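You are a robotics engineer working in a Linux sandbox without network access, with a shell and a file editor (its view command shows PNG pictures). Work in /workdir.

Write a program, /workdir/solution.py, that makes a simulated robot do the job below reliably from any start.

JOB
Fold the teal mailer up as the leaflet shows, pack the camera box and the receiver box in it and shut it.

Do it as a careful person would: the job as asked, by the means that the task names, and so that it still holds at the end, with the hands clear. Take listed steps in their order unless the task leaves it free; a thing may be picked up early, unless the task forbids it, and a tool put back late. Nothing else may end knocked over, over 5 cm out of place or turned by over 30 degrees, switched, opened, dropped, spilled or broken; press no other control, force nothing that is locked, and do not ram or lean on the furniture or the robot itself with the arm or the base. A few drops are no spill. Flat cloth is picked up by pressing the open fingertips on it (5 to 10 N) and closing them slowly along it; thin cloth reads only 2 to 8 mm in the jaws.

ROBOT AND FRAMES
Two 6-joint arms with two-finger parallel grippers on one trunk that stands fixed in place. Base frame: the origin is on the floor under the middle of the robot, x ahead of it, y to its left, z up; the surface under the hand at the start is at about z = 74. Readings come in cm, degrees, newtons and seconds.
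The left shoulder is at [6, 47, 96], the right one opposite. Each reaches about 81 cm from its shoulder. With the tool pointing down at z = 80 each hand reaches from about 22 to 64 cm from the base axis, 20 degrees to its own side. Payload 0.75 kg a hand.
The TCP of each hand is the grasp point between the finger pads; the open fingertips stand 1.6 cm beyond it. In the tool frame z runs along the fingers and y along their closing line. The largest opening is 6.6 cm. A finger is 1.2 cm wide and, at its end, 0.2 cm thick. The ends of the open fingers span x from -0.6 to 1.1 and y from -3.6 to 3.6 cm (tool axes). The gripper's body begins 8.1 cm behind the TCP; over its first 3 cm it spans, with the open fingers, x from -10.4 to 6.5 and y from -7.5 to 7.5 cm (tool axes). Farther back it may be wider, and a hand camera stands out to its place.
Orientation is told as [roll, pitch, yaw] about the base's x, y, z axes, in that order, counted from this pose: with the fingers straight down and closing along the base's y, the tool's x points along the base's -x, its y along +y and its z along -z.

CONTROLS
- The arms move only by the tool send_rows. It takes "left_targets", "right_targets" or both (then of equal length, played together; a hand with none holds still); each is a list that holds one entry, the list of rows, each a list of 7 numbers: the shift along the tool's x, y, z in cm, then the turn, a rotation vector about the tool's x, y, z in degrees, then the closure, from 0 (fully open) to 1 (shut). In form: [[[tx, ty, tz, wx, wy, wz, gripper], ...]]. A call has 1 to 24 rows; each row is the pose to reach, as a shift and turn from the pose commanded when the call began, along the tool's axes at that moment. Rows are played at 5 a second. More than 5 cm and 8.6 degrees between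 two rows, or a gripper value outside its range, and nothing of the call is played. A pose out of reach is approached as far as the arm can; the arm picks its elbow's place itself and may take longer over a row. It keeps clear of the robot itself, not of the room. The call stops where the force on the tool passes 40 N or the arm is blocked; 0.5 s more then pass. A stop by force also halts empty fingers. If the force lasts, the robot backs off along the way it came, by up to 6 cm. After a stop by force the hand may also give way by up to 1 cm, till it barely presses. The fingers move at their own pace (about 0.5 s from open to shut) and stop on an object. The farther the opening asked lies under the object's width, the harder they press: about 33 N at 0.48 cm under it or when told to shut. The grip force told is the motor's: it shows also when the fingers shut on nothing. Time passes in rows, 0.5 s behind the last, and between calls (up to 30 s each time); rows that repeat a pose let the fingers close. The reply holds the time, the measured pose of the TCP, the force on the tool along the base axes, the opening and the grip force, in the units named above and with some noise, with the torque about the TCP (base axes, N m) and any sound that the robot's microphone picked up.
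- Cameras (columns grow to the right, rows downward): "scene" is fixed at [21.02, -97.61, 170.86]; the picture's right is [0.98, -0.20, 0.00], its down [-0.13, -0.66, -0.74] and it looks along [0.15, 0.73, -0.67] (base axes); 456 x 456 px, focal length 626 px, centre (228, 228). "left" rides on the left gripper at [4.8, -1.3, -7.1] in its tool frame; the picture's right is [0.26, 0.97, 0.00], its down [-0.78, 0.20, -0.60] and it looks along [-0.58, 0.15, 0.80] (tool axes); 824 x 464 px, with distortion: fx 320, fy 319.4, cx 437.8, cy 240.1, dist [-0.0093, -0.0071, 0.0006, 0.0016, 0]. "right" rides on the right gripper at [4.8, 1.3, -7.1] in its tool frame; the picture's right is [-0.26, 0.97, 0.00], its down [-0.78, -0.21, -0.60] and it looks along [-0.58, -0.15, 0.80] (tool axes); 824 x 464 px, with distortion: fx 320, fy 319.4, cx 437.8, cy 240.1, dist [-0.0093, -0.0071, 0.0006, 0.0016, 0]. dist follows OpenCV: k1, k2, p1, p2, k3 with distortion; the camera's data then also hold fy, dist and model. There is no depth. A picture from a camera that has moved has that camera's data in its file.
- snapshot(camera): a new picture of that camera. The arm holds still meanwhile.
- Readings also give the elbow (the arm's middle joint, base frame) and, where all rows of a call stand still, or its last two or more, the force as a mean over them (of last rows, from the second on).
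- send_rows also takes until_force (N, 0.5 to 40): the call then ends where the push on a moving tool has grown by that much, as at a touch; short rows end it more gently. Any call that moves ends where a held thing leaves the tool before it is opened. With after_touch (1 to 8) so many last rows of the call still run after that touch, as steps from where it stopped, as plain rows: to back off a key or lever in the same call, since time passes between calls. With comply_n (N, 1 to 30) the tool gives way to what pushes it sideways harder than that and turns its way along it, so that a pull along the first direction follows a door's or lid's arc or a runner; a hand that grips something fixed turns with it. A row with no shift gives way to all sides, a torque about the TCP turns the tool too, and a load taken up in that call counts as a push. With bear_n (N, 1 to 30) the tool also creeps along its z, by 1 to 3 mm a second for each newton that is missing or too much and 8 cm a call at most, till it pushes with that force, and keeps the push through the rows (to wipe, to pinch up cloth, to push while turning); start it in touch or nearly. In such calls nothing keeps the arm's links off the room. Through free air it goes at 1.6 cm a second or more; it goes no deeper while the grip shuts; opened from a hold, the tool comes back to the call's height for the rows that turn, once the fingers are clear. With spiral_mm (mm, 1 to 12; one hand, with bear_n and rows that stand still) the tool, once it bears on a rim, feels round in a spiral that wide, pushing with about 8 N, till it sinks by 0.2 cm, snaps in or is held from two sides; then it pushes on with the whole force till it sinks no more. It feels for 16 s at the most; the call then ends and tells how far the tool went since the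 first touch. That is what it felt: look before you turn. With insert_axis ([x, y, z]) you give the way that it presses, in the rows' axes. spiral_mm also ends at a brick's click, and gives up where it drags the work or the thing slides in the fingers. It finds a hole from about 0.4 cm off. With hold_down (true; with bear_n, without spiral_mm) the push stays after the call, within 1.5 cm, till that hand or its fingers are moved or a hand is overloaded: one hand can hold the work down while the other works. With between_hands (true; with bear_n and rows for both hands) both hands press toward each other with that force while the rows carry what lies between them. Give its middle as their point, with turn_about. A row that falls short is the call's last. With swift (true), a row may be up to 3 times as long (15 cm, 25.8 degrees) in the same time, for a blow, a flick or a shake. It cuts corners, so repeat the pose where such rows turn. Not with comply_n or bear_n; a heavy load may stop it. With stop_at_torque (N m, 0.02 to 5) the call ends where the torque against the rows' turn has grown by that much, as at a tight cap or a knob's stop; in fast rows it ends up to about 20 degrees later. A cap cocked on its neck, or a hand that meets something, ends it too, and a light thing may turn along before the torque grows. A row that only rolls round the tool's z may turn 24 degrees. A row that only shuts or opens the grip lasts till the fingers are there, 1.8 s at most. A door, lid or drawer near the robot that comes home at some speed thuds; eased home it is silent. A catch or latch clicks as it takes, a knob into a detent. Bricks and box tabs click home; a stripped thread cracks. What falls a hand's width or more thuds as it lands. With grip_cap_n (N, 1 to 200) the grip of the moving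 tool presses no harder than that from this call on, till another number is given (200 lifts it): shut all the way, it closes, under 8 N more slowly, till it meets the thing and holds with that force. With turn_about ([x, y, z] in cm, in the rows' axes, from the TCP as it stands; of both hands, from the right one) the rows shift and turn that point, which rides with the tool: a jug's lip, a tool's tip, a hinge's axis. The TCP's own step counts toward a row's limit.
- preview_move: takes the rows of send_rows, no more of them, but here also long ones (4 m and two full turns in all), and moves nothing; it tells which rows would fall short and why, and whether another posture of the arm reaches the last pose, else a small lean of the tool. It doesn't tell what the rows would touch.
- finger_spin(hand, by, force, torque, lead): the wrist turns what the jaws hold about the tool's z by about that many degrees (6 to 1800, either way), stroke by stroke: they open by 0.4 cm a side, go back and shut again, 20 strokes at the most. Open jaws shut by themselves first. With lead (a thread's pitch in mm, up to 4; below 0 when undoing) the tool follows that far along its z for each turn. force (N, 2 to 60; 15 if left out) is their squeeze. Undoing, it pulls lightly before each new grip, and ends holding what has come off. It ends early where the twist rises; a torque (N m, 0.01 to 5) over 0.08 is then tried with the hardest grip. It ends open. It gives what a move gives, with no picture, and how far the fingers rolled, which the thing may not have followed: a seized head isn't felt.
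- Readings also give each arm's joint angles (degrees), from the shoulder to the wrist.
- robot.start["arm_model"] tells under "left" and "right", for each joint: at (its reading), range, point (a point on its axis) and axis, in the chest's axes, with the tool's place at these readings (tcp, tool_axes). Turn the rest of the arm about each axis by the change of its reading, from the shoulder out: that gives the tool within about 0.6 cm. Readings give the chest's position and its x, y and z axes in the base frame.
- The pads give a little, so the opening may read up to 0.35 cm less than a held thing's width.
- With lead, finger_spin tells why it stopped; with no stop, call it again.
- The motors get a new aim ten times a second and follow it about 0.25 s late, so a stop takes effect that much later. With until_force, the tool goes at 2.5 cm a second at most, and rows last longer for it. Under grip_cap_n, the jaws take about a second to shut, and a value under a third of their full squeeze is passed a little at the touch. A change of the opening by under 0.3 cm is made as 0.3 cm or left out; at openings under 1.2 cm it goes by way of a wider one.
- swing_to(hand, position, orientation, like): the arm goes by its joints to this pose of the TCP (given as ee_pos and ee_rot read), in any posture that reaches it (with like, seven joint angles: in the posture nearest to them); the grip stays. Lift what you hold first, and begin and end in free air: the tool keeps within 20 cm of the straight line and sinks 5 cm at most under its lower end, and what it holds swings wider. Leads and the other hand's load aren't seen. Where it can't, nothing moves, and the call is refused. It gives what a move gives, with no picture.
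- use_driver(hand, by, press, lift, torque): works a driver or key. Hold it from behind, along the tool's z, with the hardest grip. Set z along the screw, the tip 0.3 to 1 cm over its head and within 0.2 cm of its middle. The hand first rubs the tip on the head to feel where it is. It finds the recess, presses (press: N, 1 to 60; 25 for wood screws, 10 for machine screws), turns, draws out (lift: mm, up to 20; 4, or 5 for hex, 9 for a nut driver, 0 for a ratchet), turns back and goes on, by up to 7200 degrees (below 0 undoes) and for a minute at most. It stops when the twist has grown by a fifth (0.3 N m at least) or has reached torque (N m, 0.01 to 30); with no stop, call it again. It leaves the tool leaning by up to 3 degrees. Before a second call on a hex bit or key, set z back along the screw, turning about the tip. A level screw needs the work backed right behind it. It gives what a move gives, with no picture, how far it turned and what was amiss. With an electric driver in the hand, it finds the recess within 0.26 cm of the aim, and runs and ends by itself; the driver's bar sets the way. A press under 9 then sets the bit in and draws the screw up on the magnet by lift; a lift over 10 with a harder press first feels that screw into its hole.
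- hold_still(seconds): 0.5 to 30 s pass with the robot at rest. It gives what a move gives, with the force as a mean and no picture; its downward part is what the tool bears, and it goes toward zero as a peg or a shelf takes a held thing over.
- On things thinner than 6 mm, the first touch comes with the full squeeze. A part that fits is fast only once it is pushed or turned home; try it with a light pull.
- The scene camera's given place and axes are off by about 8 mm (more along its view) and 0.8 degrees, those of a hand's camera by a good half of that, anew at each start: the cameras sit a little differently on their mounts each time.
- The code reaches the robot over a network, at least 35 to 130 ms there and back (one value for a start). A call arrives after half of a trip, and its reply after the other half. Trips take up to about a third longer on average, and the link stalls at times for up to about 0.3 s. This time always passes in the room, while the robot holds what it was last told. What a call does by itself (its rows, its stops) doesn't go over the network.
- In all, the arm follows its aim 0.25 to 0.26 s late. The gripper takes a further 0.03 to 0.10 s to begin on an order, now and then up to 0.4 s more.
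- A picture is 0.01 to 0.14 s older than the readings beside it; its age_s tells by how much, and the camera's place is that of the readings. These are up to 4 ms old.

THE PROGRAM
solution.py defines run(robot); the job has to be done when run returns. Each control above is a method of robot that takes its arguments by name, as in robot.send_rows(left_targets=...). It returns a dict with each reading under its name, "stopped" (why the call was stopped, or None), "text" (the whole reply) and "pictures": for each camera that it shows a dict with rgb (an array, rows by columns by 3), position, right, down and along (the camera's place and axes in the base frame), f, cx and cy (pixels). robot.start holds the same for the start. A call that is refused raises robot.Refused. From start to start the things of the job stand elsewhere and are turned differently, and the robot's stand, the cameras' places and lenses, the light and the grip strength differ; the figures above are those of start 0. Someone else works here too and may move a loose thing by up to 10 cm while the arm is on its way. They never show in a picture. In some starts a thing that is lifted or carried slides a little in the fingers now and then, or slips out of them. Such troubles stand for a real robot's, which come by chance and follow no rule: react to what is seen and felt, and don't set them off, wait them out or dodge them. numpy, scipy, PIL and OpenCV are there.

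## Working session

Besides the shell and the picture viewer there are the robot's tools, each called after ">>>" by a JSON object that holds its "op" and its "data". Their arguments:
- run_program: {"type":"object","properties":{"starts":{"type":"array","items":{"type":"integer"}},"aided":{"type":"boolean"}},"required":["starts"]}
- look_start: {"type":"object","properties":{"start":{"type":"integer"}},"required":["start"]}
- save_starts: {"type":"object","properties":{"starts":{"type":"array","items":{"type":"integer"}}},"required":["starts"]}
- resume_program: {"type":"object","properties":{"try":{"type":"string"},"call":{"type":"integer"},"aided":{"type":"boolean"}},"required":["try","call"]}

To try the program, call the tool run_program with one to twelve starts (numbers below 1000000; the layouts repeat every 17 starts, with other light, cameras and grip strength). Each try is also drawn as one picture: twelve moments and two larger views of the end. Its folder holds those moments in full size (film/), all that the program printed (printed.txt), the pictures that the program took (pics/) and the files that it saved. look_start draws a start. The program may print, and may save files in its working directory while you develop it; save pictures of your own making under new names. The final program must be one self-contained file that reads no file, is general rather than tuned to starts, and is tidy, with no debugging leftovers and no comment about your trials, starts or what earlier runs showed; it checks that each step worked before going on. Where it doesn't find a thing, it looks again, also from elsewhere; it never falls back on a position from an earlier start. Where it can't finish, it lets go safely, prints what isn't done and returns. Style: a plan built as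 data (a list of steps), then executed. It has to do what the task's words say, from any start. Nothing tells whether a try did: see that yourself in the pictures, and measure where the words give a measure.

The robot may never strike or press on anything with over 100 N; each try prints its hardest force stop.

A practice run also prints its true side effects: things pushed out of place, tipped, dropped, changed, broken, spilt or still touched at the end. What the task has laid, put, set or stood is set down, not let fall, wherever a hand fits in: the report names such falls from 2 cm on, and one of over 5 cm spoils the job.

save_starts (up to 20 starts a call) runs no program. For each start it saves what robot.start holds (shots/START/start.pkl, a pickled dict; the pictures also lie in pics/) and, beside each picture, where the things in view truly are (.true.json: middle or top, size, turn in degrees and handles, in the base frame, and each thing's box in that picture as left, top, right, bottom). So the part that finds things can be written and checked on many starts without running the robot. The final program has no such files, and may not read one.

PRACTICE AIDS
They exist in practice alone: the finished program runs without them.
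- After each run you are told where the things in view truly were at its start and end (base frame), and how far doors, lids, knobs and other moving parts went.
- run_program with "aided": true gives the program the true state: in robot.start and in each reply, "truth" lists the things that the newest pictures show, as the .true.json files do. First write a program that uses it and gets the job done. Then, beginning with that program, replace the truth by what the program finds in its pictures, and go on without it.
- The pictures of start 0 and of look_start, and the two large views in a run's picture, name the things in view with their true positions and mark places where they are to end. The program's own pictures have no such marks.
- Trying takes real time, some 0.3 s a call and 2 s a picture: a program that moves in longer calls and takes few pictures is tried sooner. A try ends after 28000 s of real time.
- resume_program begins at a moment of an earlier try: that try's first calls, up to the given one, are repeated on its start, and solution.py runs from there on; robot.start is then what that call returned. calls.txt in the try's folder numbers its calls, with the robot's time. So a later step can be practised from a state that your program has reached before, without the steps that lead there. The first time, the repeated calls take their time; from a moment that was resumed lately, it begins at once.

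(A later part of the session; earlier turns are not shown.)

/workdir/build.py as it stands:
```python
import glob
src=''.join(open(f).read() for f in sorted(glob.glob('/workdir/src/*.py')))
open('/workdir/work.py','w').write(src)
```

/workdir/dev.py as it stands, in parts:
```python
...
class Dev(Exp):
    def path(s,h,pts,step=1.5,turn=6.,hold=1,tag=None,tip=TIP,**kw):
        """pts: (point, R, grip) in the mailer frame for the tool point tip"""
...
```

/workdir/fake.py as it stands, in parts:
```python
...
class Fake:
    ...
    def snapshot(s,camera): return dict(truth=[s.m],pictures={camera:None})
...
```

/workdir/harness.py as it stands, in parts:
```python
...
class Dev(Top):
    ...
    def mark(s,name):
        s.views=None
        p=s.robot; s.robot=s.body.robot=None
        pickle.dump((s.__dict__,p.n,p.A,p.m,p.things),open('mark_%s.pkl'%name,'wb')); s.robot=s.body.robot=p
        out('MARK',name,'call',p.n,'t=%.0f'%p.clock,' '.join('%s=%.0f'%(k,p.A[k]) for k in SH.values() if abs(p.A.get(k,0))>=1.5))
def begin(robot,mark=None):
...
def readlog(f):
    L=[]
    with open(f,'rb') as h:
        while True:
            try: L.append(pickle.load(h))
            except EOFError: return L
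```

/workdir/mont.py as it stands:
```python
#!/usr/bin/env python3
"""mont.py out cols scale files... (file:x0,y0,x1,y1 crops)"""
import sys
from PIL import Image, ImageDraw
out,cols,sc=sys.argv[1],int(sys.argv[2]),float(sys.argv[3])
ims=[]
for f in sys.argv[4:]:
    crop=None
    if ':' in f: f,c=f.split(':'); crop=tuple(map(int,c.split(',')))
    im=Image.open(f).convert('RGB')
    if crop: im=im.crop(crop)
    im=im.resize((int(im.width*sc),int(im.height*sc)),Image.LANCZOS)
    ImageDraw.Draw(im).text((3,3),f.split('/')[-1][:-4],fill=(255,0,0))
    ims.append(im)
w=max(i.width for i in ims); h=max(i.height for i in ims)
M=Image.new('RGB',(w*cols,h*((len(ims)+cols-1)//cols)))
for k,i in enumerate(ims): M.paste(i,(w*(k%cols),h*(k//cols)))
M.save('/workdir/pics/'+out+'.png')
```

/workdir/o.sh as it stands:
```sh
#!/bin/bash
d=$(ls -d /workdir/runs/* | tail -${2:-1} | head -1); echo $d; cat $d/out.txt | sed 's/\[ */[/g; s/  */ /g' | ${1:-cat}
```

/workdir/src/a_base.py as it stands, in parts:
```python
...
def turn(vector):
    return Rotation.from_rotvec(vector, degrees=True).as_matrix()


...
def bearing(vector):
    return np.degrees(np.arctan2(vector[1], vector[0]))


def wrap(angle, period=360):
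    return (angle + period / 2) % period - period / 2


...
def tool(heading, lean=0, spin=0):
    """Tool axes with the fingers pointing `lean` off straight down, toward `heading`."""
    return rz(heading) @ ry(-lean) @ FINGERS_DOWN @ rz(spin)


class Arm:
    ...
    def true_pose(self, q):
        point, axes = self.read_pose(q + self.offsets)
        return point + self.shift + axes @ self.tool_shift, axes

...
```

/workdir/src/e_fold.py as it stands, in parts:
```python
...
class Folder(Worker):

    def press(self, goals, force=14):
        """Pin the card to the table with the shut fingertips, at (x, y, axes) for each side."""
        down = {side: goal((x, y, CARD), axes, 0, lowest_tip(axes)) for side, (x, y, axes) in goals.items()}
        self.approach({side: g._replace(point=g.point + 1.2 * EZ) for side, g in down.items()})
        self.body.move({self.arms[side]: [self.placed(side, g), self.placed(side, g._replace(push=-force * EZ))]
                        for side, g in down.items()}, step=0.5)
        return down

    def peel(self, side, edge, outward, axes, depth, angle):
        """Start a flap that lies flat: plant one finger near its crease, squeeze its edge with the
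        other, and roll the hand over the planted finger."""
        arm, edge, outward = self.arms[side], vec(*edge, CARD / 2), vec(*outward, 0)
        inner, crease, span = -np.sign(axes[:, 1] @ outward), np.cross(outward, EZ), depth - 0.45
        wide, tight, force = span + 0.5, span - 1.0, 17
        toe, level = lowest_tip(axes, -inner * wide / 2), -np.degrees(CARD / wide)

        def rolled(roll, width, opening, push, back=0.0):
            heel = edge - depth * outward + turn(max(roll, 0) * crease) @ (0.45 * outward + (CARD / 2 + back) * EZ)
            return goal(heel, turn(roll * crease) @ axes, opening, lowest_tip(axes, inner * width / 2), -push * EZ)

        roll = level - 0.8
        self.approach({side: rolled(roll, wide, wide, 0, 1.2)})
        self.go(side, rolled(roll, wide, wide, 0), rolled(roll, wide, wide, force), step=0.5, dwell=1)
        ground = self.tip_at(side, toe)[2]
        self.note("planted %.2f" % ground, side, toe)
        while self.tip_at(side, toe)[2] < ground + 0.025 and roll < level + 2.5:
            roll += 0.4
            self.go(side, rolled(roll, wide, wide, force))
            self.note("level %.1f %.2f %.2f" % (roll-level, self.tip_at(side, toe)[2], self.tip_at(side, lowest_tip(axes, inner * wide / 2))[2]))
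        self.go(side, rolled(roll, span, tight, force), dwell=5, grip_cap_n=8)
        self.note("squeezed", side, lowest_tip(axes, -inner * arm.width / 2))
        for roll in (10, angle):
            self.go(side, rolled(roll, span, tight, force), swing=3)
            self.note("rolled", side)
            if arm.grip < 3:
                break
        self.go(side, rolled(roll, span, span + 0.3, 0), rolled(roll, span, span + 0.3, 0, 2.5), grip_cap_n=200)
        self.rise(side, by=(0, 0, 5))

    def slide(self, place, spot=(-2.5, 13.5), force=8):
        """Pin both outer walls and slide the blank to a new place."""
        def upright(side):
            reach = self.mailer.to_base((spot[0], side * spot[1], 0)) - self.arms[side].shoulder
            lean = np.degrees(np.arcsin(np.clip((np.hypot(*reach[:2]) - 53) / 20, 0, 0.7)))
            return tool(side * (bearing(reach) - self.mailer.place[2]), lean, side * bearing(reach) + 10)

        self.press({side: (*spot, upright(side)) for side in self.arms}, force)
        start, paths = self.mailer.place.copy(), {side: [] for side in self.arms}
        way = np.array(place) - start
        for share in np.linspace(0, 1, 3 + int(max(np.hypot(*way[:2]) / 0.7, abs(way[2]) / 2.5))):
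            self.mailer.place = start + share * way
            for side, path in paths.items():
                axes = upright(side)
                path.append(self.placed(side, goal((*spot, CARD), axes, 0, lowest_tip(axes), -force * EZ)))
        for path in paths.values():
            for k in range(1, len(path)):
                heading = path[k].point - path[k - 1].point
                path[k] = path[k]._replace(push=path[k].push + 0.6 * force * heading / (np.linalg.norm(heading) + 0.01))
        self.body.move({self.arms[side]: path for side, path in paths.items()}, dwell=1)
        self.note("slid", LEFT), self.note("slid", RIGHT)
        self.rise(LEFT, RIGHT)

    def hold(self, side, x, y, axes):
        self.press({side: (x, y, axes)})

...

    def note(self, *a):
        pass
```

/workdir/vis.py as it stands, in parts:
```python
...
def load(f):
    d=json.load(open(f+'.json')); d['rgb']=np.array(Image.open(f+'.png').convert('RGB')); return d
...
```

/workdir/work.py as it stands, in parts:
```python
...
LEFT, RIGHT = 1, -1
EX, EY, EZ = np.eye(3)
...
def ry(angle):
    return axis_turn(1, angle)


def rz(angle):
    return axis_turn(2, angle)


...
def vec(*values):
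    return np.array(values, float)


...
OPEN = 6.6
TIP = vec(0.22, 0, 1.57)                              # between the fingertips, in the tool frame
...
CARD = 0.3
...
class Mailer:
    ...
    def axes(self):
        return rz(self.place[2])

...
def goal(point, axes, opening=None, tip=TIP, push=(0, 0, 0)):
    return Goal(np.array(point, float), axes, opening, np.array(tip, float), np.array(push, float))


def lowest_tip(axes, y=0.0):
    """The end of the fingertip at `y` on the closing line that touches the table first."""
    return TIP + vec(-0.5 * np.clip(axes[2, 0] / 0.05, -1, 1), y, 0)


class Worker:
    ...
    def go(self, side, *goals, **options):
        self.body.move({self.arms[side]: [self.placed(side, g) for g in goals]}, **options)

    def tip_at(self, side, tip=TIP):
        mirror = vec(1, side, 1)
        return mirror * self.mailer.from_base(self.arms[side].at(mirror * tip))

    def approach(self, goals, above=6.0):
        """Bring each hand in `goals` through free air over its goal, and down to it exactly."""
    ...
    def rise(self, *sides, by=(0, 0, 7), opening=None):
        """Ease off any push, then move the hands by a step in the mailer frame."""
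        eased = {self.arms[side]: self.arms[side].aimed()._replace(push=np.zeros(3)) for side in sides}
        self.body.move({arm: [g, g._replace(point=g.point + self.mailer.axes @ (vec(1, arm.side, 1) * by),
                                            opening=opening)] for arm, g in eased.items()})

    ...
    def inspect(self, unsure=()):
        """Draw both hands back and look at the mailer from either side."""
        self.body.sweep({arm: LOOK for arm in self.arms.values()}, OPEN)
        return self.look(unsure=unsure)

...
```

>>> {"op": "resume_program", "data": {"try": "031_start6", "call": 120, "aided": true}}

```text
start 6: the program ran to its end; ended at 263 s after 58 calls; force stops 0; side effects: none; picture: runs/034_start6/film.png
truly, at the start (base frame, cm): teal mailer middle [33.6, 1.6, 74.1], turned -104.0 degrees; camera box middle [30.4, 32.8, 75.0], turned 107.0 degrees; teal mailer inside top [34.0, 1.5, 74.3], turned -104.0 degrees; receiver box middle [32.2, -37.0, 74.9], turned 0.0 degrees; teal mailer right wall top middle [29.7, -13.9, 74.1], turned to 0.0 degrees (shut 90.0, open 0.0); teal mailer right outer wall middle [30.5, -10.5, 74.1], turned to -0.0 degrees (shut 90.0, open 0.0); teal mailer right inner wall middle [28.8, -17.2, 74.1], turned to 0.0 degrees (shut 90.0, open 0.0); teal mailer right back ear middle [39.2, -11.7, 74.1], turned to 0.0 degrees (shut 90.0, open 0.0); teal mailer right front ear middle [22.4, -7.4, 74.1], turned to -0.0 degrees (shut 90.0, open 0.0); teal mailer left outer wall middle [36.7, 13.7, 74.1], turned to -0.0 degrees (shut 90.0, open 0.0); teal mailer left front ear middle [28.0, 14.9, 74.1], turned to -0.0 degrees (shut 90.0, open 0.0); teal mailer left wall top middle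 [37.5, 17.1, 74.1], turned to 0.0 degrees (shut 90.0, open 0.0); teal mailer right lid wing middle [48.0, -12.9, 74.1], turned to 0.0 degrees (shut 90.0, open 0.0); teal mailer back wall middle [42.1, -0.6, 74.1], turned to -0.0 degrees (shut 90.0, open 0.0); teal mailer left inner wall middle [38.4, 20.4, 74.1], turned to 0.0 degrees (shut 90.0, open 0.0); teal mailer front wall middle [25.1, 3.8, 74.1], turned to 0.0 degrees (shut 90.0, open 0.0)
truly, at the end (base frame, cm): teal mailer middle [38.0, 0.2, 74.2], turned -91.0 degrees; camera box middle [30.4, 32.8, 75.0], turned 107.0 degrees; teal mailer inside top [38.4, 0.2, 74.3], turned -91.0 degrees; receiver box middle [32.2, -37.0, 74.9], turned 0.0 degrees; teal mailer right inner wall middle [37.7, -19.0, 75.2], turned to 20.0 degrees (shut 90.0, open 0.0); teal mailer left inner wall middle [38.3, 19.5, 74.9], turned to 15.9 degrees (shut 90.0, open 0.0); teal mailer right wall top middle [37.8, -15.8, 74.2], turned to -0.9 degrees (shut 90.0, open 0.0); teal mailer left front ear middle [29.5, 11.8, 74.2], turned to 0.1 degrees (shut 90.0, open 0.0); teal mailer left wall top middle [38.3, 16.2, 74.2], turned to -1.4 degrees (shut 90.0, open 0.0); teal mailer right front ear middle [29.2, -11.2, 74.2], turned to 0.1 degrees (shut 90.0, open 0.0); teal mailer right outer wall middle [37.8, -12.3, 74.2], turned to 0.1 degrees (shut 90.0, open 0.0); teal mailer left outer wall middle [38.2, 12.7, 74.2], turned to 0.1 degrees (shut 90.0, open 0.0); teal mailer right back ear middle [46.2, -11.4, 75.5], turned to 0.2 degrees (shut 90.0, open 0.0); teal mailer left back ear middle [46.6, 11.6, 75.5], turned to 0.2 degrees (shut 90.0, open 0.0); teal mailer left lid wing middle [54.1, 10.3, 80.1], turned to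 24.7 degrees (shut 90.0, open 0.0); teal mailer right lid wing middle [54.1, -10.5, 79.5], turned to 7.7 degrees (shut 90.0, open 0.0)
truly, parts that move: teal mailer right wall top turns from 90 (shut) to 0 (open) degrees: 0 at the start, -0.9 to 0.5 on the way, -0.9 at the end; teal mailer right outer wall turns from 90 (shut) to 0 (open) degrees: -0 at the start, -0.1 to 0.1 on the way, 0.1 at the end; teal mailer right inner wall turns from 90 (shut) to 0 (open) degrees: 0 at the start, 0 to 49.2 on the way, 20 at the end; teal mailer right back ear turns from 90 (shut) to 0 (open) degrees: 0 at the start, 0 to 0.2 on the way, 0.2 at the end; teal mailer right front ear turns from 90 (shut) to 0 (open) degrees: -0 at the start, -0 to 0.1 on the way, 0.1 at the end; teal mailer left outer wall turns from 90 (shut) to 0 (open) degrees: -0 at the start, -0.1 to 0.1 on the way, 0.1 at the end; teal mailer left front ear turns from 90 (shut) to 0 (open) degrees: -0 at the start, -0 to 0.1 on the way, 0.1 at the end; teal mailer left wall top turns from 90 (shut) to 0 (open) degrees: 0 at the start, -1.4 to 0.5 on the way, -1.4 at the end
```

```bash
cd /workdir && ./o.sh
```

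```text
/workdir/runs/034_start6
126 planted 0.21 l tip[-12.2 4.3 0.2] e[0.2 -0.1 0.3] F[0 1 26] w6.26/0 M=(38.0,0.1,74.2,-1.0,0)
127 level -0.4 0.21 0.55 
128 level -0.0 0.23 0.51 
129 level 0.4 0.22 0.46 M=(38.0,0.1,74.1,-1.0,0)
130 level 0.8 0.21 0.42 
131 level 1.2 0.22 0.42 
132 level 1.6 0.24 0.42 M=(38.0,0.1,74.2,-1.0,0)
133 squeezed l tip[-12. 4.6 0.3] e[0. 0.1 0.1] F[-3 5 23] w5.98/6 
134 rolled l tip[-8.9 4.1 1.1] e[0. 0.1 0.1] F[-3 4 23] w5.98/6 F=11
135 rolled l tip[-8. 4.2 2.1] e[0.1 0.2 -0.3] F[-1 -1 19] w4.87/0 F=0 Lid=0 M=(37.9,0.1,74.2,-1.0,0)
141 look [37.4 -0. -1. ] d [-0.6 -0.1 -0. ] n 348 F=-0/0 B=25/26 Lw=24/25 Rw=6/8 0.3s
147 planted 0.08 l tip[0.2 22.9 0.1] e[0.2 0. 0.2] F[-4 3 29] w6.16/0 M=(38.0,0.1,74.1,-1.0,0)
148 level -0.4 0.08 0.44 
149 level 0.0 0.07 0.42 
150 level 0.4 0.08 0.37 
151 level 0.8 0.10 0.35 Li=1 M=(38.0,0.1,74.2,-1.0,0)
152 level 1.2 0.10 0.35 
153 squeezed l tip[0.1 22.3 0.2] e[0.2 -0.1 0. ] F[0 0 24] w5.46/7 Lt=-1
154 rolled l tip[0.2 19.5 0.9] e[0.2 -0. 0. ] F[-1 3 23] w5.46/8 Lt=0 Li=12
155 rolled l tip[0.2 18.4 2.8] e[0.2 0. 0.1] F[-1 6 27] w5.42/8 Li=49
161 look [37.4 0.1 -1. ] d [-0.6 -0. 0. ] n 345 F=-0/0 B=25/26 Lw=24/25 Li=13/16 Rw=6/8 0.3s
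165 planted -0.06 r tip[0. 23.1 -0.1] e[0. 0.2 0. ] F[-2 1 28] w6.16/0 Lt=-1 Li=16
166 level -0.4 -0.07 0.27 
167 level 0.0 -0.07 0.22 
168 level 0.4 -0.05 0.21 Rt=-1 Ri=1
169 level 0.8 -0.02 0.20 
170 squeezed r tip[0. 22.4 0. ] e[0. 0.1 -0.1] F[-3 5 25] w5.49/5 
171 rolled r tip[0. 19.6 0.8] e[0. 0.1 -0.1] F[-4 4 23] w5.46/9 Rt=0 Ri=12
172 rolled r tip[0. 18.5 2.6] e[0. 0.1 -0.1] F[-1 5 23] w5.46/8 Ri=49
178 look [37.4 0.1 -1. ] d [-0.6 -0.1 -0. ] n 349 F=-0/0 B=25/26 Lw=25/25 Li=15/16 Rw=7/8 Ri=19/20 0.3s
MARK peeled call 178 t=0 Li=16 Ri=20 B=26 Lw=25 Rw=8
```

```bash
cd /workdir && python3 - <<'E'
s=open('src/e_fold.py').read()
s=s.replace('''        for roll in (10, angle):
            self.go(side, rolled(roll, span, tight, force), swing=3)
            self.note("rolled", side)
''','''        for roll in range(5, angle + 1, 5):
            self.go(side, rolled(roll, span, tight, force), swing=3)
            self.note("rolled %d" % roll, side, lowest_tip(axes, inner * arm.width / 2))
            self.robot.snapshot(camera=arm.name)
''').replace('''            self.note("level %.1f %.2f %.2f" % (roll-level, self.tip_at(side, toe)[2], self.tip_at(side, lowest_tip(axes, inner * wide / 2))[2]))
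''','')
open('src/e_fold.py','w').write(s)
E
python3 build.py; cat > solution.py <<'E'
import sys; sys.path.insert(0,'/workdir')
from harness import *
@guarded
def run(robot):
    j=begin(robot,'031_start6:B45')
    j.peel(LEFT,(-11.9,4.5),(-1,0),tool(-90,10),6.25,40)
E
```

```text
(no output)
```

>>> {"op": "resume_program", "data": {"try": "031_start6", "call": 120, "aided": true}}

```text
start 6: the program ran to its end; ended at 207 s after 20 calls; force stops 0; side effects: none; picture: runs/035_start6/film.png
truly, at the start (base frame, cm): teal mailer middle [33.6, 1.6, 74.1], turned -104.0 degrees; camera box middle [30.4, 32.8, 75.0], turned 107.0 degrees; teal mailer inside top [34.0, 1.5, 74.3], turned -104.0 degrees; receiver box middle [32.2, -37.0, 74.9], turned 0.0 degrees; teal mailer right wall top middle [29.7, -13.9, 74.1], turned to 0.0 degrees (shut 90.0, open 0.0); teal mailer right outer wall middle [30.5, -10.5, 74.1], turned to -0.0 degrees (shut 90.0, open 0.0); teal mailer right inner wall middle [28.8, -17.2, 74.1], turned to 0.0 degrees (shut 90.0, open 0.0); teal mailer right back ear middle [39.2, -11.7, 74.1], turned to 0.0 degrees (shut 90.0, open 0.0); teal mailer right front ear middle [22.4, -7.4, 74.1], turned to -0.0 degrees (shut 90.0, open 0.0); teal mailer left outer wall middle [36.7, 13.7, 74.1], turned to -0.0 degrees (shut 90.0, open 0.0); teal mailer left front ear middle [28.0, 14.9, 74.1], turned to -0.0 degrees (shut 90.0, open 0.0); teal mailer left wall top middle [37.5, 17.1, 74.1], turned to 0.0 degrees (shut 90.0, open 0.0); teal mailer right lid wing middle [48.0, -12.9, 74.1], turned to 0.0 degrees (shut 90.0, open 0.0); teal mailer back wall middle [42.1, -0.6, 74.1], turned to -0.0 degrees (shut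 90.0, open 0.0); teal mailer left inner wall middle [38.4, 20.4, 74.1], turned to 0.0 degrees (shut 90.0, open 0.0); teal mailer front wall middle [25.1, 3.8, 74.1], turned to 0.0 degrees (shut 90.0, open 0.0)
truly, at the end (base frame, cm): teal mailer middle [37.9, 0.1, 74.1], turned -91.0 degrees; camera box middle [30.4, 32.8, 75.0], turned 107.0 degrees; teal mailer inside top [38.3, 0.1, 74.3], turned -91.0 degrees; receiver box middle [32.2, -37.0, 74.9], turned 0.0 degrees; teal mailer front wall middle [29.2, 0.3, 74.2], turned to 0.1 degrees (shut 90.0, open 0.0); teal mailer left front ear middle [29.4, 11.8, 74.2], turned to 0.1 degrees (shut 90.0, open 0.0); teal mailer left outer wall middle [38.1, 12.6, 74.2], turned to 0.1 degrees (shut 90.0, open 0.0); teal mailer right front ear middle [29.1, -11.2, 74.2], turned to 0.1 degrees (shut 90.0, open 0.0); teal mailer back wall middle [46.4, 0.0, 75.5], turned to 25.6 degrees (shut 90.0, open 0.0); teal mailer left back ear middle [46.4, 11.5, 75.5], turned to 0.2 degrees (shut 90.0, open 0.0); teal mailer left inner wall middle [38.2, 19.6, 74.2], turned to -0.0 degrees (shut 90.0, open 0.0); teal mailer right outer wall middle [37.8, -12.4, 74.2], turned to 0.1 degrees (shut 90.0, open 0.0); teal mailer right wall top middle [37.7, -15.8, 74.2], turned to 0.4 degrees (shut 90.0, open 0.0); teal mailer right back ear middle [46.2, -11.5, 75.5], turned to 0.2 degrees (shut 90.0, open 0.0); teal mailer left lid wing middle [54.0, 10.3, 80.1], turned to 24.7 degrees (shut 90.0, open 0.0); teal mailer lid middle [54.2, -0.1, 79.2], turned to -0.5 degrees (shut 90.0, open 0.0)
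truly, parts that move: teal mailer right wall top turns from 90 (shut) to 0 (open) degrees: 0 at the start, 0 to 0.5 on the way, 0.4 at the end; teal mailer right outer wall turns from 90 (shut) to 0 (open) degrees: -0 at the start, -0 to 0.2 on the way, 0.1 at the end; teal mailer right inner wall turns from 90 (shut) to 0 (open) degrees: 0 at the start, 0 to 0 on the way, -0 at the end; teal mailer right back ear turns from 90 (shut) to 0 (open) degrees: 0 at the start, 0 to 0.2 on the way, 0.2 at the end; teal mailer right front ear turns from 90 (shut) to 0 (open) degrees: -0 at the start, -0 to 0.1 on the way, 0.1 at the end; teal mailer left outer wall turns from 90 (shut) to 0 (open) degrees: -0 at the start, -0 to 0.1 on the way, 0.1 at the end; teal mailer left front ear turns from 90 (shut) to 0 (open) degrees: -0 at the start, -0 to 0.1 on the way, 0.1 at the end; teal mailer left wall top turns from 90 (shut) to 0 (open) degrees: 0 at the start, 0 to 0.5 on the way, 0.5 at the end
```

```bash
cd /workdir && ./o.sh; ls runs/035_start6/pics | grep png | tr '\n' ' '
```

```text
/workdir/runs/035_start6
125 planted 0.21 l tip[-12.3 4.3 0.2] e[0.1 -0.1 0.3] F[-2 4 29] w6.26/0 M=(38.0,0.1,74.2,-1.0,0)
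132 squeezed l tip[-12. 4.6 0.3] e[-0. 0.1 0.1] F[-3 6 25] w5.98/5 
133 rolled 5 l tip[-6. 4.5 0.4] e[-0. 0.1 0.1] F[-3 5 24] w5.98/6 F=6
135 rolled 10 l tip[-6. 4.6 0.5] e[-0.1 0.1 0.1] F[-3 4 23] w5.98/5 F=10
137 rolled 15 l tip[-6.2 4.6 0.5] e[0.3 0.1 -0.1] F[2 -2 12] w4.79/0 F=0 Lid=0 M=(37.8,0.2,74.1,-1.0,0)
149_right.png 164_left.png 166_left.png 168_left.png 
```

```bash
cd /workdir && python3 mont.py a 3 1.2 runs/035_start6/pics/16{4,6,8}_left.png:250,100,620,330
```

```text
(no output)
```

View /workdir/pics/a.png

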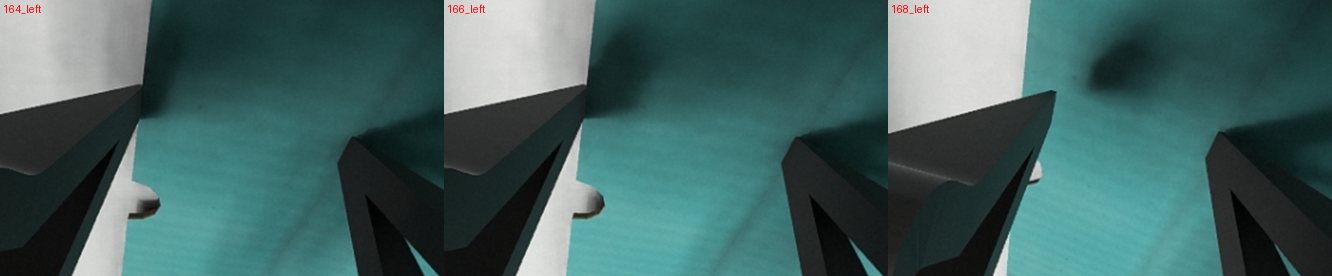

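```bash
cd /workdir && python3 - <<'E'
s=open('src/e_fold.py').read()
a=s.index('    def peel('); b=s.index('    def slide(')
s=s[:a]+'''    def peel(self, side, edge, outward, axes, depth, angle, bias=0.0):
        """Start a flap that lies flat: plant one finger near its crease, squeeze its edge with the
        other, and roll the hand over the planted finger."""
        arm, edge, outward = self.arms[side], vec(*edge, CARD / 2), vec(*outward, 0)
        inner, crease, span = -np.sign(axes[:, 1] @ outward), np.cross(outward, EZ), depth - 0.4
        wide, tight, force = span + 0.45, span - 0.9, 19
        toe, heel = (lowest_tip(axes, way * wide / 2) for way in (-inner, inner))

        def rolled(roll, width, opening, push, back=0.0):
            point = edge - depth * outward + turn(max(roll, 0) * crease) @ (0.4 * outward + (CARD / 2 + back) * EZ)
            return goal(point, turn(roll * crease) @ axes, opening, lowest_tip(axes, inner * width / 2), -push * EZ)

        roll = -np.degrees(CARD / wide) + bias
        self.approach({side: rolled(roll, wide, wide, 0, 1.2)})
        self.go(side, rolled(roll, wide, wide, 0), rolled(roll, wide, wide, force), step=0.5, dwell=1)
        for _ in range(4):
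            if np.degrees((self.tip_at(side, heel) - self.tip_at(side, toe))[2] / wide) < np.degrees(0.26 / wide) - bias:
                break
            roll += 0.4
            self.go(side, rolled(roll, wide, wide, force))
        self.note("level %.1f" % roll, side, toe)
        self.go(side, *[rolled(roll + more, span, opening, force) for more, opening in
                        ((0, span - 0.3), (0, span - 0.3), (0.3, span - 0.6), (0.6, tight), (0.9, tight))], dwell=1, grip_cap_n=14)
        self.note("squeezed", side, lowest_tip(axes, -inner * arm.width / 2))
        for roll in (angle / 2, angle):
            self.go(side, rolled(roll, span, tight, force), swing=4)
            self.note("rolled", side)
            if arm.grip < 3:
                break
        self.go(side, rolled(roll, span, span + 0.3, 0), rolled(roll, span, span + 0.3, 0, 2.5), grip_cap_n=200)
        self.rise(side, by=(0, 0, 5))

'''+s[b:]
open('src/e_fold.py','w').write(s)
E
python3 build.py; cat > solution.py <<'E'
import sys; sys.path.insert(0,'/workdir')
from harness import *
@guarded
def run(robot):
    j=begin(robot,'031_start6:B45')
    j.peel(LEFT,(-11.9,4.5),(-1,0),tool(-90,10),6.25,32); j.inspect({'front':range(0,40,5)})
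    j.peel(LEFT,(0,22.43),(0,1),tool(0),6.13,40); j.inspect({('inner',1):range(0,40,5)})
    j.peel(RIGHT,(0,22.43),(0,1),tool(0),6.13,40); j.inspect({('inner',-1):range(0,40,5)}); j.mark('peeled')
E
python3 sim.py | tail -3
```

```text
calls 30 rows 183
```

>>> {"op": "resume_program", "data": {"try": "031_start6", "call": 120, "aided": true}}

```text
start 6: the program ran to its end; ended at 250 s after 47 calls; force stops 0; side effects: none; picture: runs/036_start6/film.png
truly, at the start (base frame, cm): teal mailer middle [33.6, 1.6, 74.1], turned -104.0 degrees; camera box middle [30.4, 32.8, 75.0], turned 107.0 degrees; teal mailer inside top [34.0, 1.5, 74.3], turned -104.0 degrees; receiver box middle [32.2, -37.0, 74.9], turned 0.0 degrees; teal mailer right wall top middle [29.7, -13.9, 74.1], turned to 0.0 degrees (shut 90.0, open 0.0); teal mailer right outer wall middle [30.5, -10.5, 74.1], turned to -0.0 degrees (shut 90.0, open 0.0); teal mailer right inner wall middle [28.8, -17.2, 74.1], turned to 0.0 degrees (shut 90.0, open 0.0); teal mailer right back ear middle [39.2, -11.7, 74.1], turned to 0.0 degrees (shut 90.0, open 0.0); teal mailer right front ear middle [22.4, -7.4, 74.1], turned to -0.0 degrees (shut 90.0, open 0.0); teal mailer left outer wall middle [36.7, 13.7, 74.1], turned to -0.0 degrees (shut 90.0, open 0.0); teal mailer left front ear middle [28.0, 14.9, 74.1], turned to -0.0 degrees (shut 90.0, open 0.0); teal mailer left wall top middle [37.5, 17.1, 74.1], turned to 0.0 degrees (shut 90.0, open 0.0); teal mailer right lid wing middle [48.0, -12.9, 74.1], turned to 0.0 degrees (shut 90.0, open 0.0); teal mailer back wall middle [42.1, -0.6, 74.1], turned to -0.0 degrees (shut 90.0, open 0.0); teal mailer left inner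 wall middle [38.4, 20.4, 74.1], turned to 0.0 degrees (shut 90.0, open 0.0); teal mailer front wall middle [25.1, 3.8, 74.1], turned to 0.0 degrees (shut 90.0, open 0.0)
truly, at the end (base frame, cm): teal mailer middle [38.0, -0.1, 74.2], turned -90.0 degrees; camera box middle [30.4, 32.8, 75.0], turned 107.0 degrees; teal mailer inside top [38.4, -0.1, 74.3], turned -90.0 degrees; receiver box middle [32.2, -37.0, 74.9], turned 0.0 degrees; teal mailer right inner wall middle [37.9, -19.4, 75.0], turned to 16.0 degrees (shut 90.0, open 0.0); teal mailer left inner wall middle [38.2, 19.2, 75.0], turned to 15.7 degrees (shut 90.0, open 0.0); teal mailer right wall top middle [37.9, -16.1, 74.2], turned to -0.2 degrees (shut 90.0, open 0.0); teal mailer left front ear middle [29.5, 11.5, 74.2], turned to 0.4 degrees (shut 90.0, open 0.0); teal mailer right front ear middle [29.3, -11.5, 74.2], turned to 0.1 degrees (shut 90.0, open 0.0); teal mailer left wall top middle [38.2, 15.9, 74.2], turned to -0.4 degrees (shut 90.0, open 0.0); teal mailer right outer wall middle [37.9, -12.6, 74.2], turned to 0.0 degrees (shut 90.0, open 0.0); teal mailer left outer wall middle [38.1, 12.4, 74.2], turned to 0.0 degrees (shut 90.0, open 0.0); teal mailer right back ear middle [46.3, -11.6, 75.5], turned to 0.2 degrees (shut 90.0, open 0.0); teal mailer left back ear middle [46.5, 11.3, 75.5], turned to 0.2 degrees (shut 90.0, open 0.0); teal mailer right lid wing middle [54.2, -10.7, 79.5], turned to 7.7 degrees (shut 90.0, open 0.0); teal mailer left lid wing middle [54.0, 10.1, 80.1], turned to 24.7 degrees (shut 90.0, open 0.0)
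truly, parts that move: teal mailer right wall top turns from 90 (shut) to 0 (open) degrees: 0 at the start, -0.7 to 0.5 on the way, -0.2 at the end; teal mailer right outer wall turns from 90 (shut) to 0 (open) degrees: -0 at the start, -0.1 to -0 on the way, 0 at the end; teal mailer right inner wall turns from 90 (shut) to 0 (open) degrees: 0 at the start, 0 to 41.7 on the way, 16 at the end; teal mailer right back ear turns from 90 (shut) to 0 (open) degrees: 0 at the start, 0 to 0.2 on the way, 0.2 at the end; teal mailer right front ear turns from 90 (shut) to 0 (open) degrees: -0 at the start, -0 to 0.1 on the way, 0.1 at the end; teal mailer left outer wall turns from 90 (shut) to 0 (open) degrees: -0 at the start, -0.1 to 0.3 on the way, 0 at the end; teal mailer left front ear turns from 90 (shut) to 0 (open) degrees: -0 at the start, -0 to 0.4 on the way, 0.4 at the end; teal mailer left wall top turns from 90 (shut) to 0 (open) degrees: 0 at the start, -0.8 to 0.5 on the way, -0.4 at the end
```

```bash
cd /workdir && ./o.sh
```

```text
/workdir/runs/036_start6
126 level -2.7 l tip[-12.5 4.7 0.2] e[-0.2 0.2 0.2] F[-1 3 29] w6.26/0 
127 squeezed l tip[-12.3 4.7 0.3] e[-0.5 0.2 0.1] F[-7 10 33] w5.63/14 F=1 M=(37.7,0.1,74.2,-1.0,0)
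128 rolled l tip[-9.2 4.3 1.2] e[-0.4 0.3 -0.1] F[-5 6 26] w5.04/0 F=0 Lid=0 M=(37.6,0.1,74.2,-1.0,0)
134 look [37.3 -0.2 -0.7] d [-0.6 -0.1 0.3] n 351 F=-0/0 B=25/26 Lw=24/25 Rw=6/8 0.3s
141 level -2.0 l tip[0. 22.8 0.1] e[0. -0.1 0. ] F[-3 3 24] w6.19/0 Lt=-1 Li=1 M=(37.9,-0.1,74.2,-1.0,0)
142 squeezed l tip[-0. 22.2 0.2] e[-0. -0.1 0. ] F[-4 4 26] w5.56/13 Li=2 M=(37.9,-0.1,74.2,0.0,0)
143 rolled l tip[-0. 19.2 1.4] e[-0. -0.1 0. ] F[-4 4 28] w5.56/13 Lt=0 Li=22
144 rolled l tip[-0. 18.6 2.4] e[-0. -0.1 0.1] F[-2 6 28] w5.56/14 Li=42
150 look [37.4 -0.3 -0.7] d [-0.6 -0.1 -0.7] n 341 F=1/0 B=26/26 Lw=24/25 Li=16/16 Rw=6/8 0.3s
158 level -2.0 r tip[-0.2 22.9 -0. ] e[-0.2 -0. -0.1] F[-2 3 22] w6.19/0 Ri=1 Li=16 M=(38.0,-0.2,74.2,0.0,0)
159 squeezed r tip[-0.2 22.5 0.1] e[-0.2 0. -0.1] F[-3 4 23] w5.74/13 Rt=-1 Ri=2 M=(38.0,-0.2,74.2,-1.0,0)
160 rolled r tip[-0.2 19.4 1.3] e[-0.2 0. -0.1] F[-3 5 23] w5.71/13 Rt=0 Ri=22
161 rolled r tip[-0.2 18.8 2.2] e[-0.2 0.1 -0.2] F[-4 7 26] w5.71/13 Ri=42
167 look [37.5 -0.2 -0.6] d [-0.5 -0.1 -0.6] n 341 F=0/0 B=25/26 Lw=24/25 Li=15/16 Rw=6/8 Ri=15/16 0.3s
MARK peeled call 167 t=0 Li=16 Ri=16 B=26 Lw=25 Rw=8
```

```bash
cd /workdir && cat > t5.py <<'E'
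from harness import *
D=pickle.load(open('runs/031_start6/mark_B45.pkl','rb'))[0]; a=D['arms'][1]; m=D['mailer']
for run,lo,hi,key in (('028',94,97,'F'),('031',124,128,'F'),('035',131,137,'F'),('036',126,128,'F'),('036',141,144,'Li')):
  for e in readlog('runs/%s_start6/log.pkl'%run):
    aim,slack,trim,push,q,F,mv=e['arms']['left']
    if lo<=e['n']<=hi and mv:
        p,R=a.true_pose(q); y=m.axes.T@R[:,1]; x=m.axes.T@R[:,0]
        print(run,e['n'],'roll %.1f'%abs(np.degrees(np.arcsin(y[2]))),np.sign(y[2]),'yaw %.1f'%wrap(bearing(y),90),'lean %.1f'%np.degrees(np.arcsin(x[2])),key,e['A'].get(key),'tilt',e['m']['tilt'],'err',np.round(q-aim,1),'B',e['A'].get('B'))
E
python3 t5.py | sed 's/\[ */[/g; s/  */ /g'; python3 -c "
import json;d=json.load(open('/workdir/shots/6/pics/000_scene.true.json'))
for t in d if isinstance(d,list) else d['things']:
    if 'front wall' in t['name'] or 'left inner' in t['name']: print(t)"
```

```text
028 94 roll 2.4 1.0 yaw -0.6 lean -10.0 F 0.1 tilt 0 err [-0. 0.1 -0.1 -0. -0.1 -0.2] B -0.0
028 95 roll 1.9 1.0 yaw -0.6 lean -9.9 F 0.1 tilt 0 err [-0.2 -0.2 -0.1 0.6 0.6 -0.9] B -0.0
028 96 roll 1.9 1.0 yaw -0.7 lean -9.6 F 0.1 tilt 0 err [0.1 -0.1 -0.1 0.2 0.8 -0.4] B -0.1
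028 97 roll 47.6 -1.0 yaw 0.4 lean -5.5 F 48.9 tilt 0 err [0.3 -0.1 -0. -1.1 0.4 0.7] B -0.0
031 124 roll 2.3 1.0 yaw 0.5 lean -10.2 F 0.1 tilt 0 err [-0.2 -0.2 0.2 0.7 0.1 -0.2] B 25.6
031 125 roll 0.9 1.0 yaw 0.0 lean -9.4 F 1.1 tilt 0 err [0.5 -0.1 0.1 -0.3 0.7 0.8] B 25.4
031 126 roll 2.2 -1.0 yaw -0.1 lean -9.8 F 4.2 tilt 0 err [0.4 -0.4 0.4 -0. 0.2 0.3] B 25.4
031 127 roll 7.9 -1.0 yaw -0.2 lean -9.8 F 9.8 tilt 0 err [0.4 -0.5 0.8 -0.1 -0.3 0.2] B 25.4
031 128 roll 47.7 -1.0 yaw -0.8 lean -6.2 F 0.1 tilt 0 err [0.6 0.4 0.2 -0.8 -0.1 -0.6] B 25.6
035 131 roll 1.7 1.0 yaw -0.4 lean -10.0 F 0.0 tilt 0 err [0.1 -0.1 0.2 -0.7 -0.3 0.2] B 25.6
035 132 roll 1.3 1.0 yaw -0.7 lean -9.7 F 0.4 tilt 0 err [0. -0.1 0. -0.3 0.2 -0.5] B 25.6
035 133 roll 4.4 -1.0 yaw -0.8 lean -10.0 F 6.1 tilt 0 err [0.2 -0.3 0.3 -0.5 -0.4 -0.4] B 25.6
035 135 roll 9.2 -1.0 yaw -0.8 lean -9.7 F 10.4 tilt 0 err [0.3 -0.3 0.3 -0.9 -0.4 -0.1] B 25.6
035 137 roll 14.4 -1.0 yaw -1.0 lean -9.8 F 0.1 tilt 0 err [-0.2 0.2 -0.1 -0.5 -0.2 -1.1] B 25.6
036 126 roll 2.2 1.0 yaw 0.4 lean -9.9 F 0.1 tilt 0 err [-0.2 -0.4 0.5 0.6 0.2 -0.2] B 25.6
036 127 roll 1.5 1.0 yaw 0.1 lean -9.5 F 0.6 tilt 0 err [0.4 -0.4 0.6 -0.1 0.4 0.6] B 25.5
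036 128 roll 15.5 -1.0 yaw -0.9 lean -9.2 F 0.1 tilt 0 err [0.5 -0.4 1. -0.7 -0.4 -0.3] B 25.8
036 141 roll 2.3 -1.0 yaw 0.2 lean 0.2 Li 0.7 tilt 0 err [-0.2 0.1 -0.2 0.6 0.1 -0.8] B 25.7
036 142 roll 1.4 -1.0 yaw 0.3 lean 0.3 Li 1.7 tilt 0 err [-0.2 0.1 -0.1 0.6 0. -0.6] B 25.7
036 143 roll 19.3 1.0 yaw 0.2 lean 0.7 Li 21.7 tilt 0 err [-0.4 -0. -0.1 1. -0.1 -1. ] B 25.7
036 144 roll 39.4 1.0 yaw -0.0 lean 1.1 Li 41.7 tilt 0 err [-0.5 0.1 -0.5 1.1 0.3 -0.8] B 25.7
{'name': 'teal mailer left inner wall', 'centre': [38.4, 20.4, 74.1], 'handles': [[38.9, 22.7, 74.1]], 'moves': 'turns', 'axis': [0.97, -0.25, 0.0], 'pivot': [37.6, 17.4, 74.1], 'now': 0.0, 'shut_open': [90.0, 0.0], 'box': [158, 208, 197, 236]}
{'name': 'teal mailer front wall', 'centre': [25.1, 3.8, 74.1], 'moves': 'turns', 'axis': [0.25, 0.97, 0.0], 'pivot': [28.1, 3.0, 74.1], 'now': 0.0, 'shut_open': [90.0, 0.0], 'box': [161, 252, 213, 301]}
```

```bash
cd /workdir && python3 - <<'E'
s=open('src/e_fold.py').read()
a=s.index('        for _ in range(4):\n            if np.degrees((self.tip_at'); b=s.index('        self.note("squeezed"')
s=s[:a]+'''        roll += np.degrees(((self.tip_at(side, heel) - self.tip_at(side, toe))[2] - 0.28) / wide) + bias
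        self.note("level %.1f" % roll, side, toe)
        self.go(side, *[rolled(roll + 0.2 * k, span, max(tight, span - 0.3 - 0.3 * (k // 3)), force) for k in range(11)],
                grip_cap_n=11)
'''+s[b:]
s=s.replace("span - 0.9, 19","span - 0.9, 20").replace("for roll in (angle / 2, angle):","for roll in np.linspace(0, angle, 5)[1:]:").replace('''self.note("rolled", side)''','''self.note("rolled %.1f" % np.degrees(np.arcsin(abs(arm.true_pose(arm.joints)[1][2, 1]))), side, heel)''')
open('src/e_fold.py','w').write(s)
E
python3 build.py; cat > solution.py <<'E'
import sys; sys.path.insert(0,'/workdir')
from harness import *
@guarded
def run(robot):
    j=begin(robot,'036_start6:peeled')
    for side,y,lean in ((LEFT,4.5,10),(LEFT,4.5,0),(RIGHT,4.5,0)):
        j.peel(side,(-11.9,y),(-1,0),tool(-90,lean),6.25,32); j.inspect({'front':range(0,40,5)})
        if j.mailer.folds['front']>5: break
    j.mark('peeled')
E
python3 sim.py | tail -3
```

```text
calls 11 rows 63
```

>>> {"op": "resume_program", "data": {"try": "036_start6", "call": 167, "aided": true}}

```text
start 6: the program ran to its end; ended at 314 s after 45 calls; force stops 0; side effects: none; picture: runs/037_start6/film.png
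truly, at the start (base frame, cm): teal mailer middle [33.6, 1.6, 74.1], turned -104.0 degrees; camera box middle [30.4, 32.8, 75.0], turned 107.0 degrees; teal mailer inside top [34.0, 1.5, 74.3], turned -104.0 degrees; receiver box middle [32.2, -37.0, 74.9], turned 0.0 degrees; teal mailer right wall top middle [29.7, -13.9, 74.1], turned to 0.0 degrees (shut 90.0, open 0.0); teal mailer right outer wall middle [30.5, -10.5, 74.1], turned to -0.0 degrees (shut 90.0, open 0.0); teal mailer right inner wall middle [28.8, -17.2, 74.1], turned to 0.0 degrees (shut 90.0, open 0.0); teal mailer right back ear middle [39.2, -11.7, 74.1], turned to 0.0 degrees (shut 90.0, open 0.0); teal mailer right front ear middle [22.4, -7.4, 74.1], turned to -0.0 degrees (shut 90.0, open 0.0); teal mailer left outer wall middle [36.7, 13.7, 74.1], turned to -0.0 degrees (shut 90.0, open 0.0); teal mailer left front ear middle [28.0, 14.9, 74.1], turned to -0.0 degrees (shut 90.0, open 0.0); teal mailer left wall top middle [37.5, 17.1, 74.1], turned to 0.0 degrees (shut 90.0, open 0.0); teal mailer right lid wing middle [48.0, -12.9, 74.1], turned to 0.0 degrees (shut 90.0, open 0.0); teal mailer back wall middle [42.1, -0.6, 74.1], turned to -0.0 degrees (shut 90.0, open 0.0); teal mailer left inner wall middle [38.4, 20.4, 74.1], turned to 0.0 degrees (shut 90.0, open 0.0); teal mailer front wall middle [25.1, 3.8, 74.1], turned to 0.0 degrees (shut 90.0, open 0.0)
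truly, at the end (base frame, cm): teal mailer middle [38.1, -0.2, 74.1], turned -90.0 degrees; camera box middle [30.4, 32.8, 75.0], turned 107.0 degrees; teal mailer inside top [38.5, -0.2, 74.3], turned -90.0 degrees; receiver box middle [32.2, -37.0, 74.9], turned 0.0 degrees; teal mailer right inner wall middle [38.2, -19.5, 75.0], turned to 16.0 degrees (shut 90.0, open 0.0); teal mailer left inner wall middle [38.0, 19.1, 75.0], turned to 15.7 degrees (shut 90.0, open 0.0); teal mailer right front ear middle [29.5, -11.8, 74.7], turned to 0.0 degrees (shut 90.0, open 0.0); teal mailer left front ear middle [29.4, 11.2, 74.8], turned to 0.6 degrees (shut 90.0, open 0.0); teal mailer right wall top middle [38.2, -16.2, 74.2], turned to -0.2 degrees (shut 90.0, open 0.0); teal mailer left wall top middle [38.0, 15.8, 74.2], turned to -0.4 degrees (shut 90.0, open 0.0); teal mailer right outer wall middle [38.1, -12.7, 74.2], turned to 0.1 degrees (shut 90.0, open 0.0); teal mailer left outer wall middle [38.0, 12.3, 74.2], turned to 0.1 degrees (shut 90.0, open 0.0); teal mailer right back ear middle [46.5, -11.7, 75.5], turned to 0.2 degrees (shut 90.0, open 0.0); teal mailer left back ear middle [46.4, 11.3, 75.5], turned to 0.2 degrees (shut 90.0, open 0.0); teal mailer left lid wing middle [53.9, 10.2, 80.2], turned to 24.6 degrees (shut 90.0, open 0.0); teal mailer right lid wing middle [54.3, -10.7, 79.6], turned to 7.8 degrees (shut 90.0, open 0.0)
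truly, parts that move: teal mailer right wall top turns from 90 (shut) to 0 (open) degrees: 0 at the start, -0.7 to 0.5 on the way, -0.2 at the end; teal mailer right outer wall turns from 90 (shut) to 0 (open) degrees: -0 at the start, -0.1 to 0.2 on the way, 0.1 at the end; teal mailer right inner wall turns from 90 (shut) to 0 (open) degrees: 0 at the start, 0 to 41.7 on the way, 16 at the end; teal mailer right back ear turns from 90 (shut) to 0 (open) degrees: 0 at the start, 0 to 0.2 on the way, 0.2 at the end; teal mailer right front ear turns from 90 (shut) to 0 (open) degrees: -0 at the start, -0 to 0.1 on the way, 0 at the end; teal mailer left outer wall turns from 90 (shut) to 0 (open) degrees: -0 at the start, -0.1 to 0.3 on the way, 0.1 at the end; teal mailer left front ear turns from 90 (shut) to 0 (open) degrees: -0 at the start, -0 to 0.6 on the way, 0.6 at the end; teal mailer left wall top turns from 90 (shut) to 0 (open) degrees: 0 at the start, -0.8 to 0.5 on the way, -0.4 at the end
```

```bash
cd /workdir && ./o.sh
```

```text
/workdir/runs/037_start6
173 level -2.7 l tip[-12.3 4.5 0.2] e[0.1 0. 0.2] F[-1 1 36] w6.30/0 Ri=16 M=(38.0,-0.1,74.2,0.0,0)
174 squeezed l tip[-12.2 4.5 0.4] e[-0.3 0. 0.1] F[-8 11 31] w5.74/10 F=1 M=(37.8,-0.1,74.2,0.0,0)
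175 rolled 7.7 l tip[-6.1 4.6 0.5] e[-0.3 0. 0.1] F[-8 9 31] w5.74/11 F=10
176 rolled 15.4 l tip[-5.8 4.6 0.3] e[-0.1 0.1 -0.1] F[-2 1 27] w4.87/0 F=0
182 look [37.5 -0.3 -0.1] d [-0.6 -0.1 -0.1] n 346 F=-0/0 B=26/26 Lw=24/25 Li=16/16 Rw=6/8 Ri=15/16 0.3s
187 level -2.8 l tip[-12.4 4.4 0.2] e[-0. -0.1 0.2] F[-2 4 34] w6.26/0 M=(38.1,-0.2,74.1,0.0,0)
188 squeezed l tip[-12.2 4.4 0.3] e[-0.5 -0.1 0.1] F[-7 8 32] w5.53/11 F=1 M=(37.9,-0.2,74.2,0.0,0)
189 rolled 7.5 l tip[-6.2 4.4 0.5] e[-0.4 -0.1 0.1] F[-7 9 31] w5.49/11 F=10
190 rolled 15.2 l tip[-6.1 4.4 0.3] e[-0.3 -0.1 -0.1] F[-6 5 28] w5.00/0 LFe=1 F=0 M=(37.8,-0.2,74.2,0.0,0)
196 look [37.4 -0.3 0.2] d [-0.6 -0.1 0.2] n 344 F=0/0 B=26/26 Lw=24/25 Li=16/16 Rw=7/8 Ri=15/16 0.3s
201 level -2.6 r tip[-12.2 4.5 -0.1] e[0.1 -0. -0.1] F[4 -6 30] w6.23/0 M=(38.0,-0.2,74.2,0.0,0)
202 squeezed r tip[-12.2 4.5 0. ] e[-0.2 -0. -0.2] F[-3 2 28] w6.02/10 F=1 M=(37.9,-0.3,74.1,0.0,0)
203 rolled 7.2 r tip[-6. 4.5 0.2] e[-0.2 -0. -0.1] F[-4 3 27] w6.02/10 F=10
204 rolled 14.8 r tip[-6. 4.5 0.2] e[-0.3 -0. -0.2] F[-4 3 27] w5.98/10 F=17
205 rolled 22.6 r tip[-6. 4.5 0.3] e[-0.3 0. -0.2] F[-5 1 26] w5.98/9 F=25
206 rolled 30.7 r tip[-6. 4.5 0.3] e[-0.3 0. -0.2] F[-5 1 26] w5.98/9 F=33
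212 look [37.6 -0.3 0.1] d [-0.5 -0.1 0.1] n 352 F=10/11 B=26/26 Lw=24/25 Li=15/16 Rw=6/8 Ri=15/16 0.3s
MARK peeled call 212 t=0 Li=16 Ri=16 F=11 B=26 Lw=25 Rw=8
```

```bash
cd /workdir
python3 mont.py a 2 1.0 runs/030_start6/film/11_*.png shots/5/pics/000_scene.png; python3 -c "
from PIL import Image; print(Image.open('/workdir/pics/a.png').size)"
```

```text
(1280, 456)
```

View /workdir/pics/a.png

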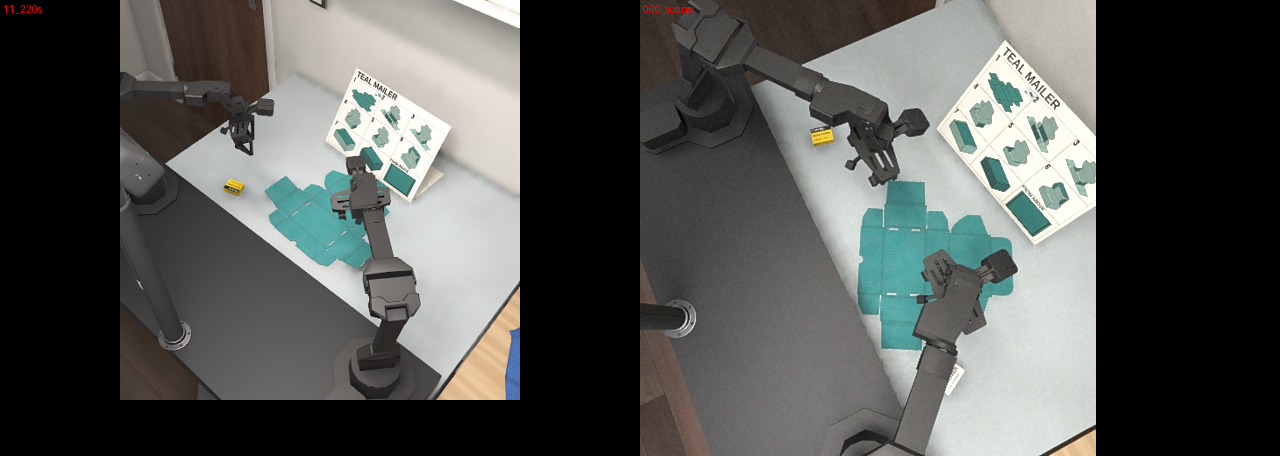

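```bash
cd /workdir && python3 - <<'E'
s=open('src/e_fold.py').read()
a=s.index('    def note(')
s=s[:a]+'''    def fold_front(self, side):
        """Hook the peeled front wall and crease it far over, so that it springs back to upright."""
        axes, hinge = tool(0, 20, 90), vec(-5.65, 2.5, CARD / 2)

        def pushing(angle, radius=4.8):
            opening = np.interp(angle, (30, 80), (OPEN, 2.8))
            return goal(hinge + ry(angle) @ vec(-radius, 0, 0), axes, opening, TIP - np.sign(axes[0, 1]) * opening / 2 * EY)

        self.hold(-side, 3, 4, tool(-110, 42))
        self.approach({side: pushing(3, 6.7)})
        self.go(side, pushing(0, 6.5), pushing(0), step=0.5, dwell=1)
        self.note("in", side, pushing(0).tip)
        last = 0
        for end in (20, 50, 90, 130, 150, 160, 168):
            self.go(side, *[pushing(a) for a in np.arange(end, last, -8)[::-1]], dwell=1)
            self.note("up %d" % end, side, pushing(end).tip)
            last = end
        self.go(side, *[pushing(a) for a in range(160, 59, -10)])
        self.rise(side)
        self.note("off")

'''+s[a:]
s=s.replace("def press(self, goals, force=14)","def press(self, goals, force=10)")
open('src/e_fold.py','w').write(s)
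E
python3 build.py; cat > solution.py <<'E'
import sys; sys.path.insert(0,'/workdir')
from harness import *
@guarded
def run(robot):
    j=begin(robot,'037_start6:peeled')
    j.fold_front(LEFT); j.mailer.folds['front']=85
    def g(a): return goal(vec(-5.65,9,4)+rz(a)@vec(0.3,4,0),tool(-90,30),0)
    j.approach({LEFT:g(-30)})
    for a in (20,45,70):
        j.go(LEFT,*[g(b) for b in range(a-40,a+1,10) if b>a-25],dwell=1); j.note('ear %d'%a,LEFT)
    j.rise(LEFT); j.note('off'); j.rise(RIGHT)
    j.inspect({'front':range(50,110,5),('front ear',1):range(-50,20,10)})
E
python3 sim.py
```

```text
['fold_front:819', 'run:6'] {'r cam-RBe': 1.1} [  37   50   81   58   49 -110]
['fold_front:820', 'run:6'] {'l plate': 0.3} [ 73  41  87 -29  47  -1]
['fold_front:821', 'run:6'] {'l plate': 0.5} [ 70  43  85 -28  47  -3]
['fold_front:825', 'run:6'] {'hands': 3.5} [ 64  43  77 -25  51 -13]
['fold_front:825', 'run:6'] {'hands': 2.8} [ 63  45  76 -25  50 -14]
['fold_front:825', 'run:6'] {'hands': 2.8} [ 63  47  75 -25  50 -14]
['fold_front:825', 'run:6'] {'hands': 2.9} [ 62  47  75 -26  49 -14]
['fold_front:828', 'run:6'] {'hands': 2.8} [ 69  39  84 -26  51  -7]
['rise:675', 'run:11'] {'r cam-RBe': 1.1} [  37   42   82   53   53 -103]
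calls 23 rows 141
```

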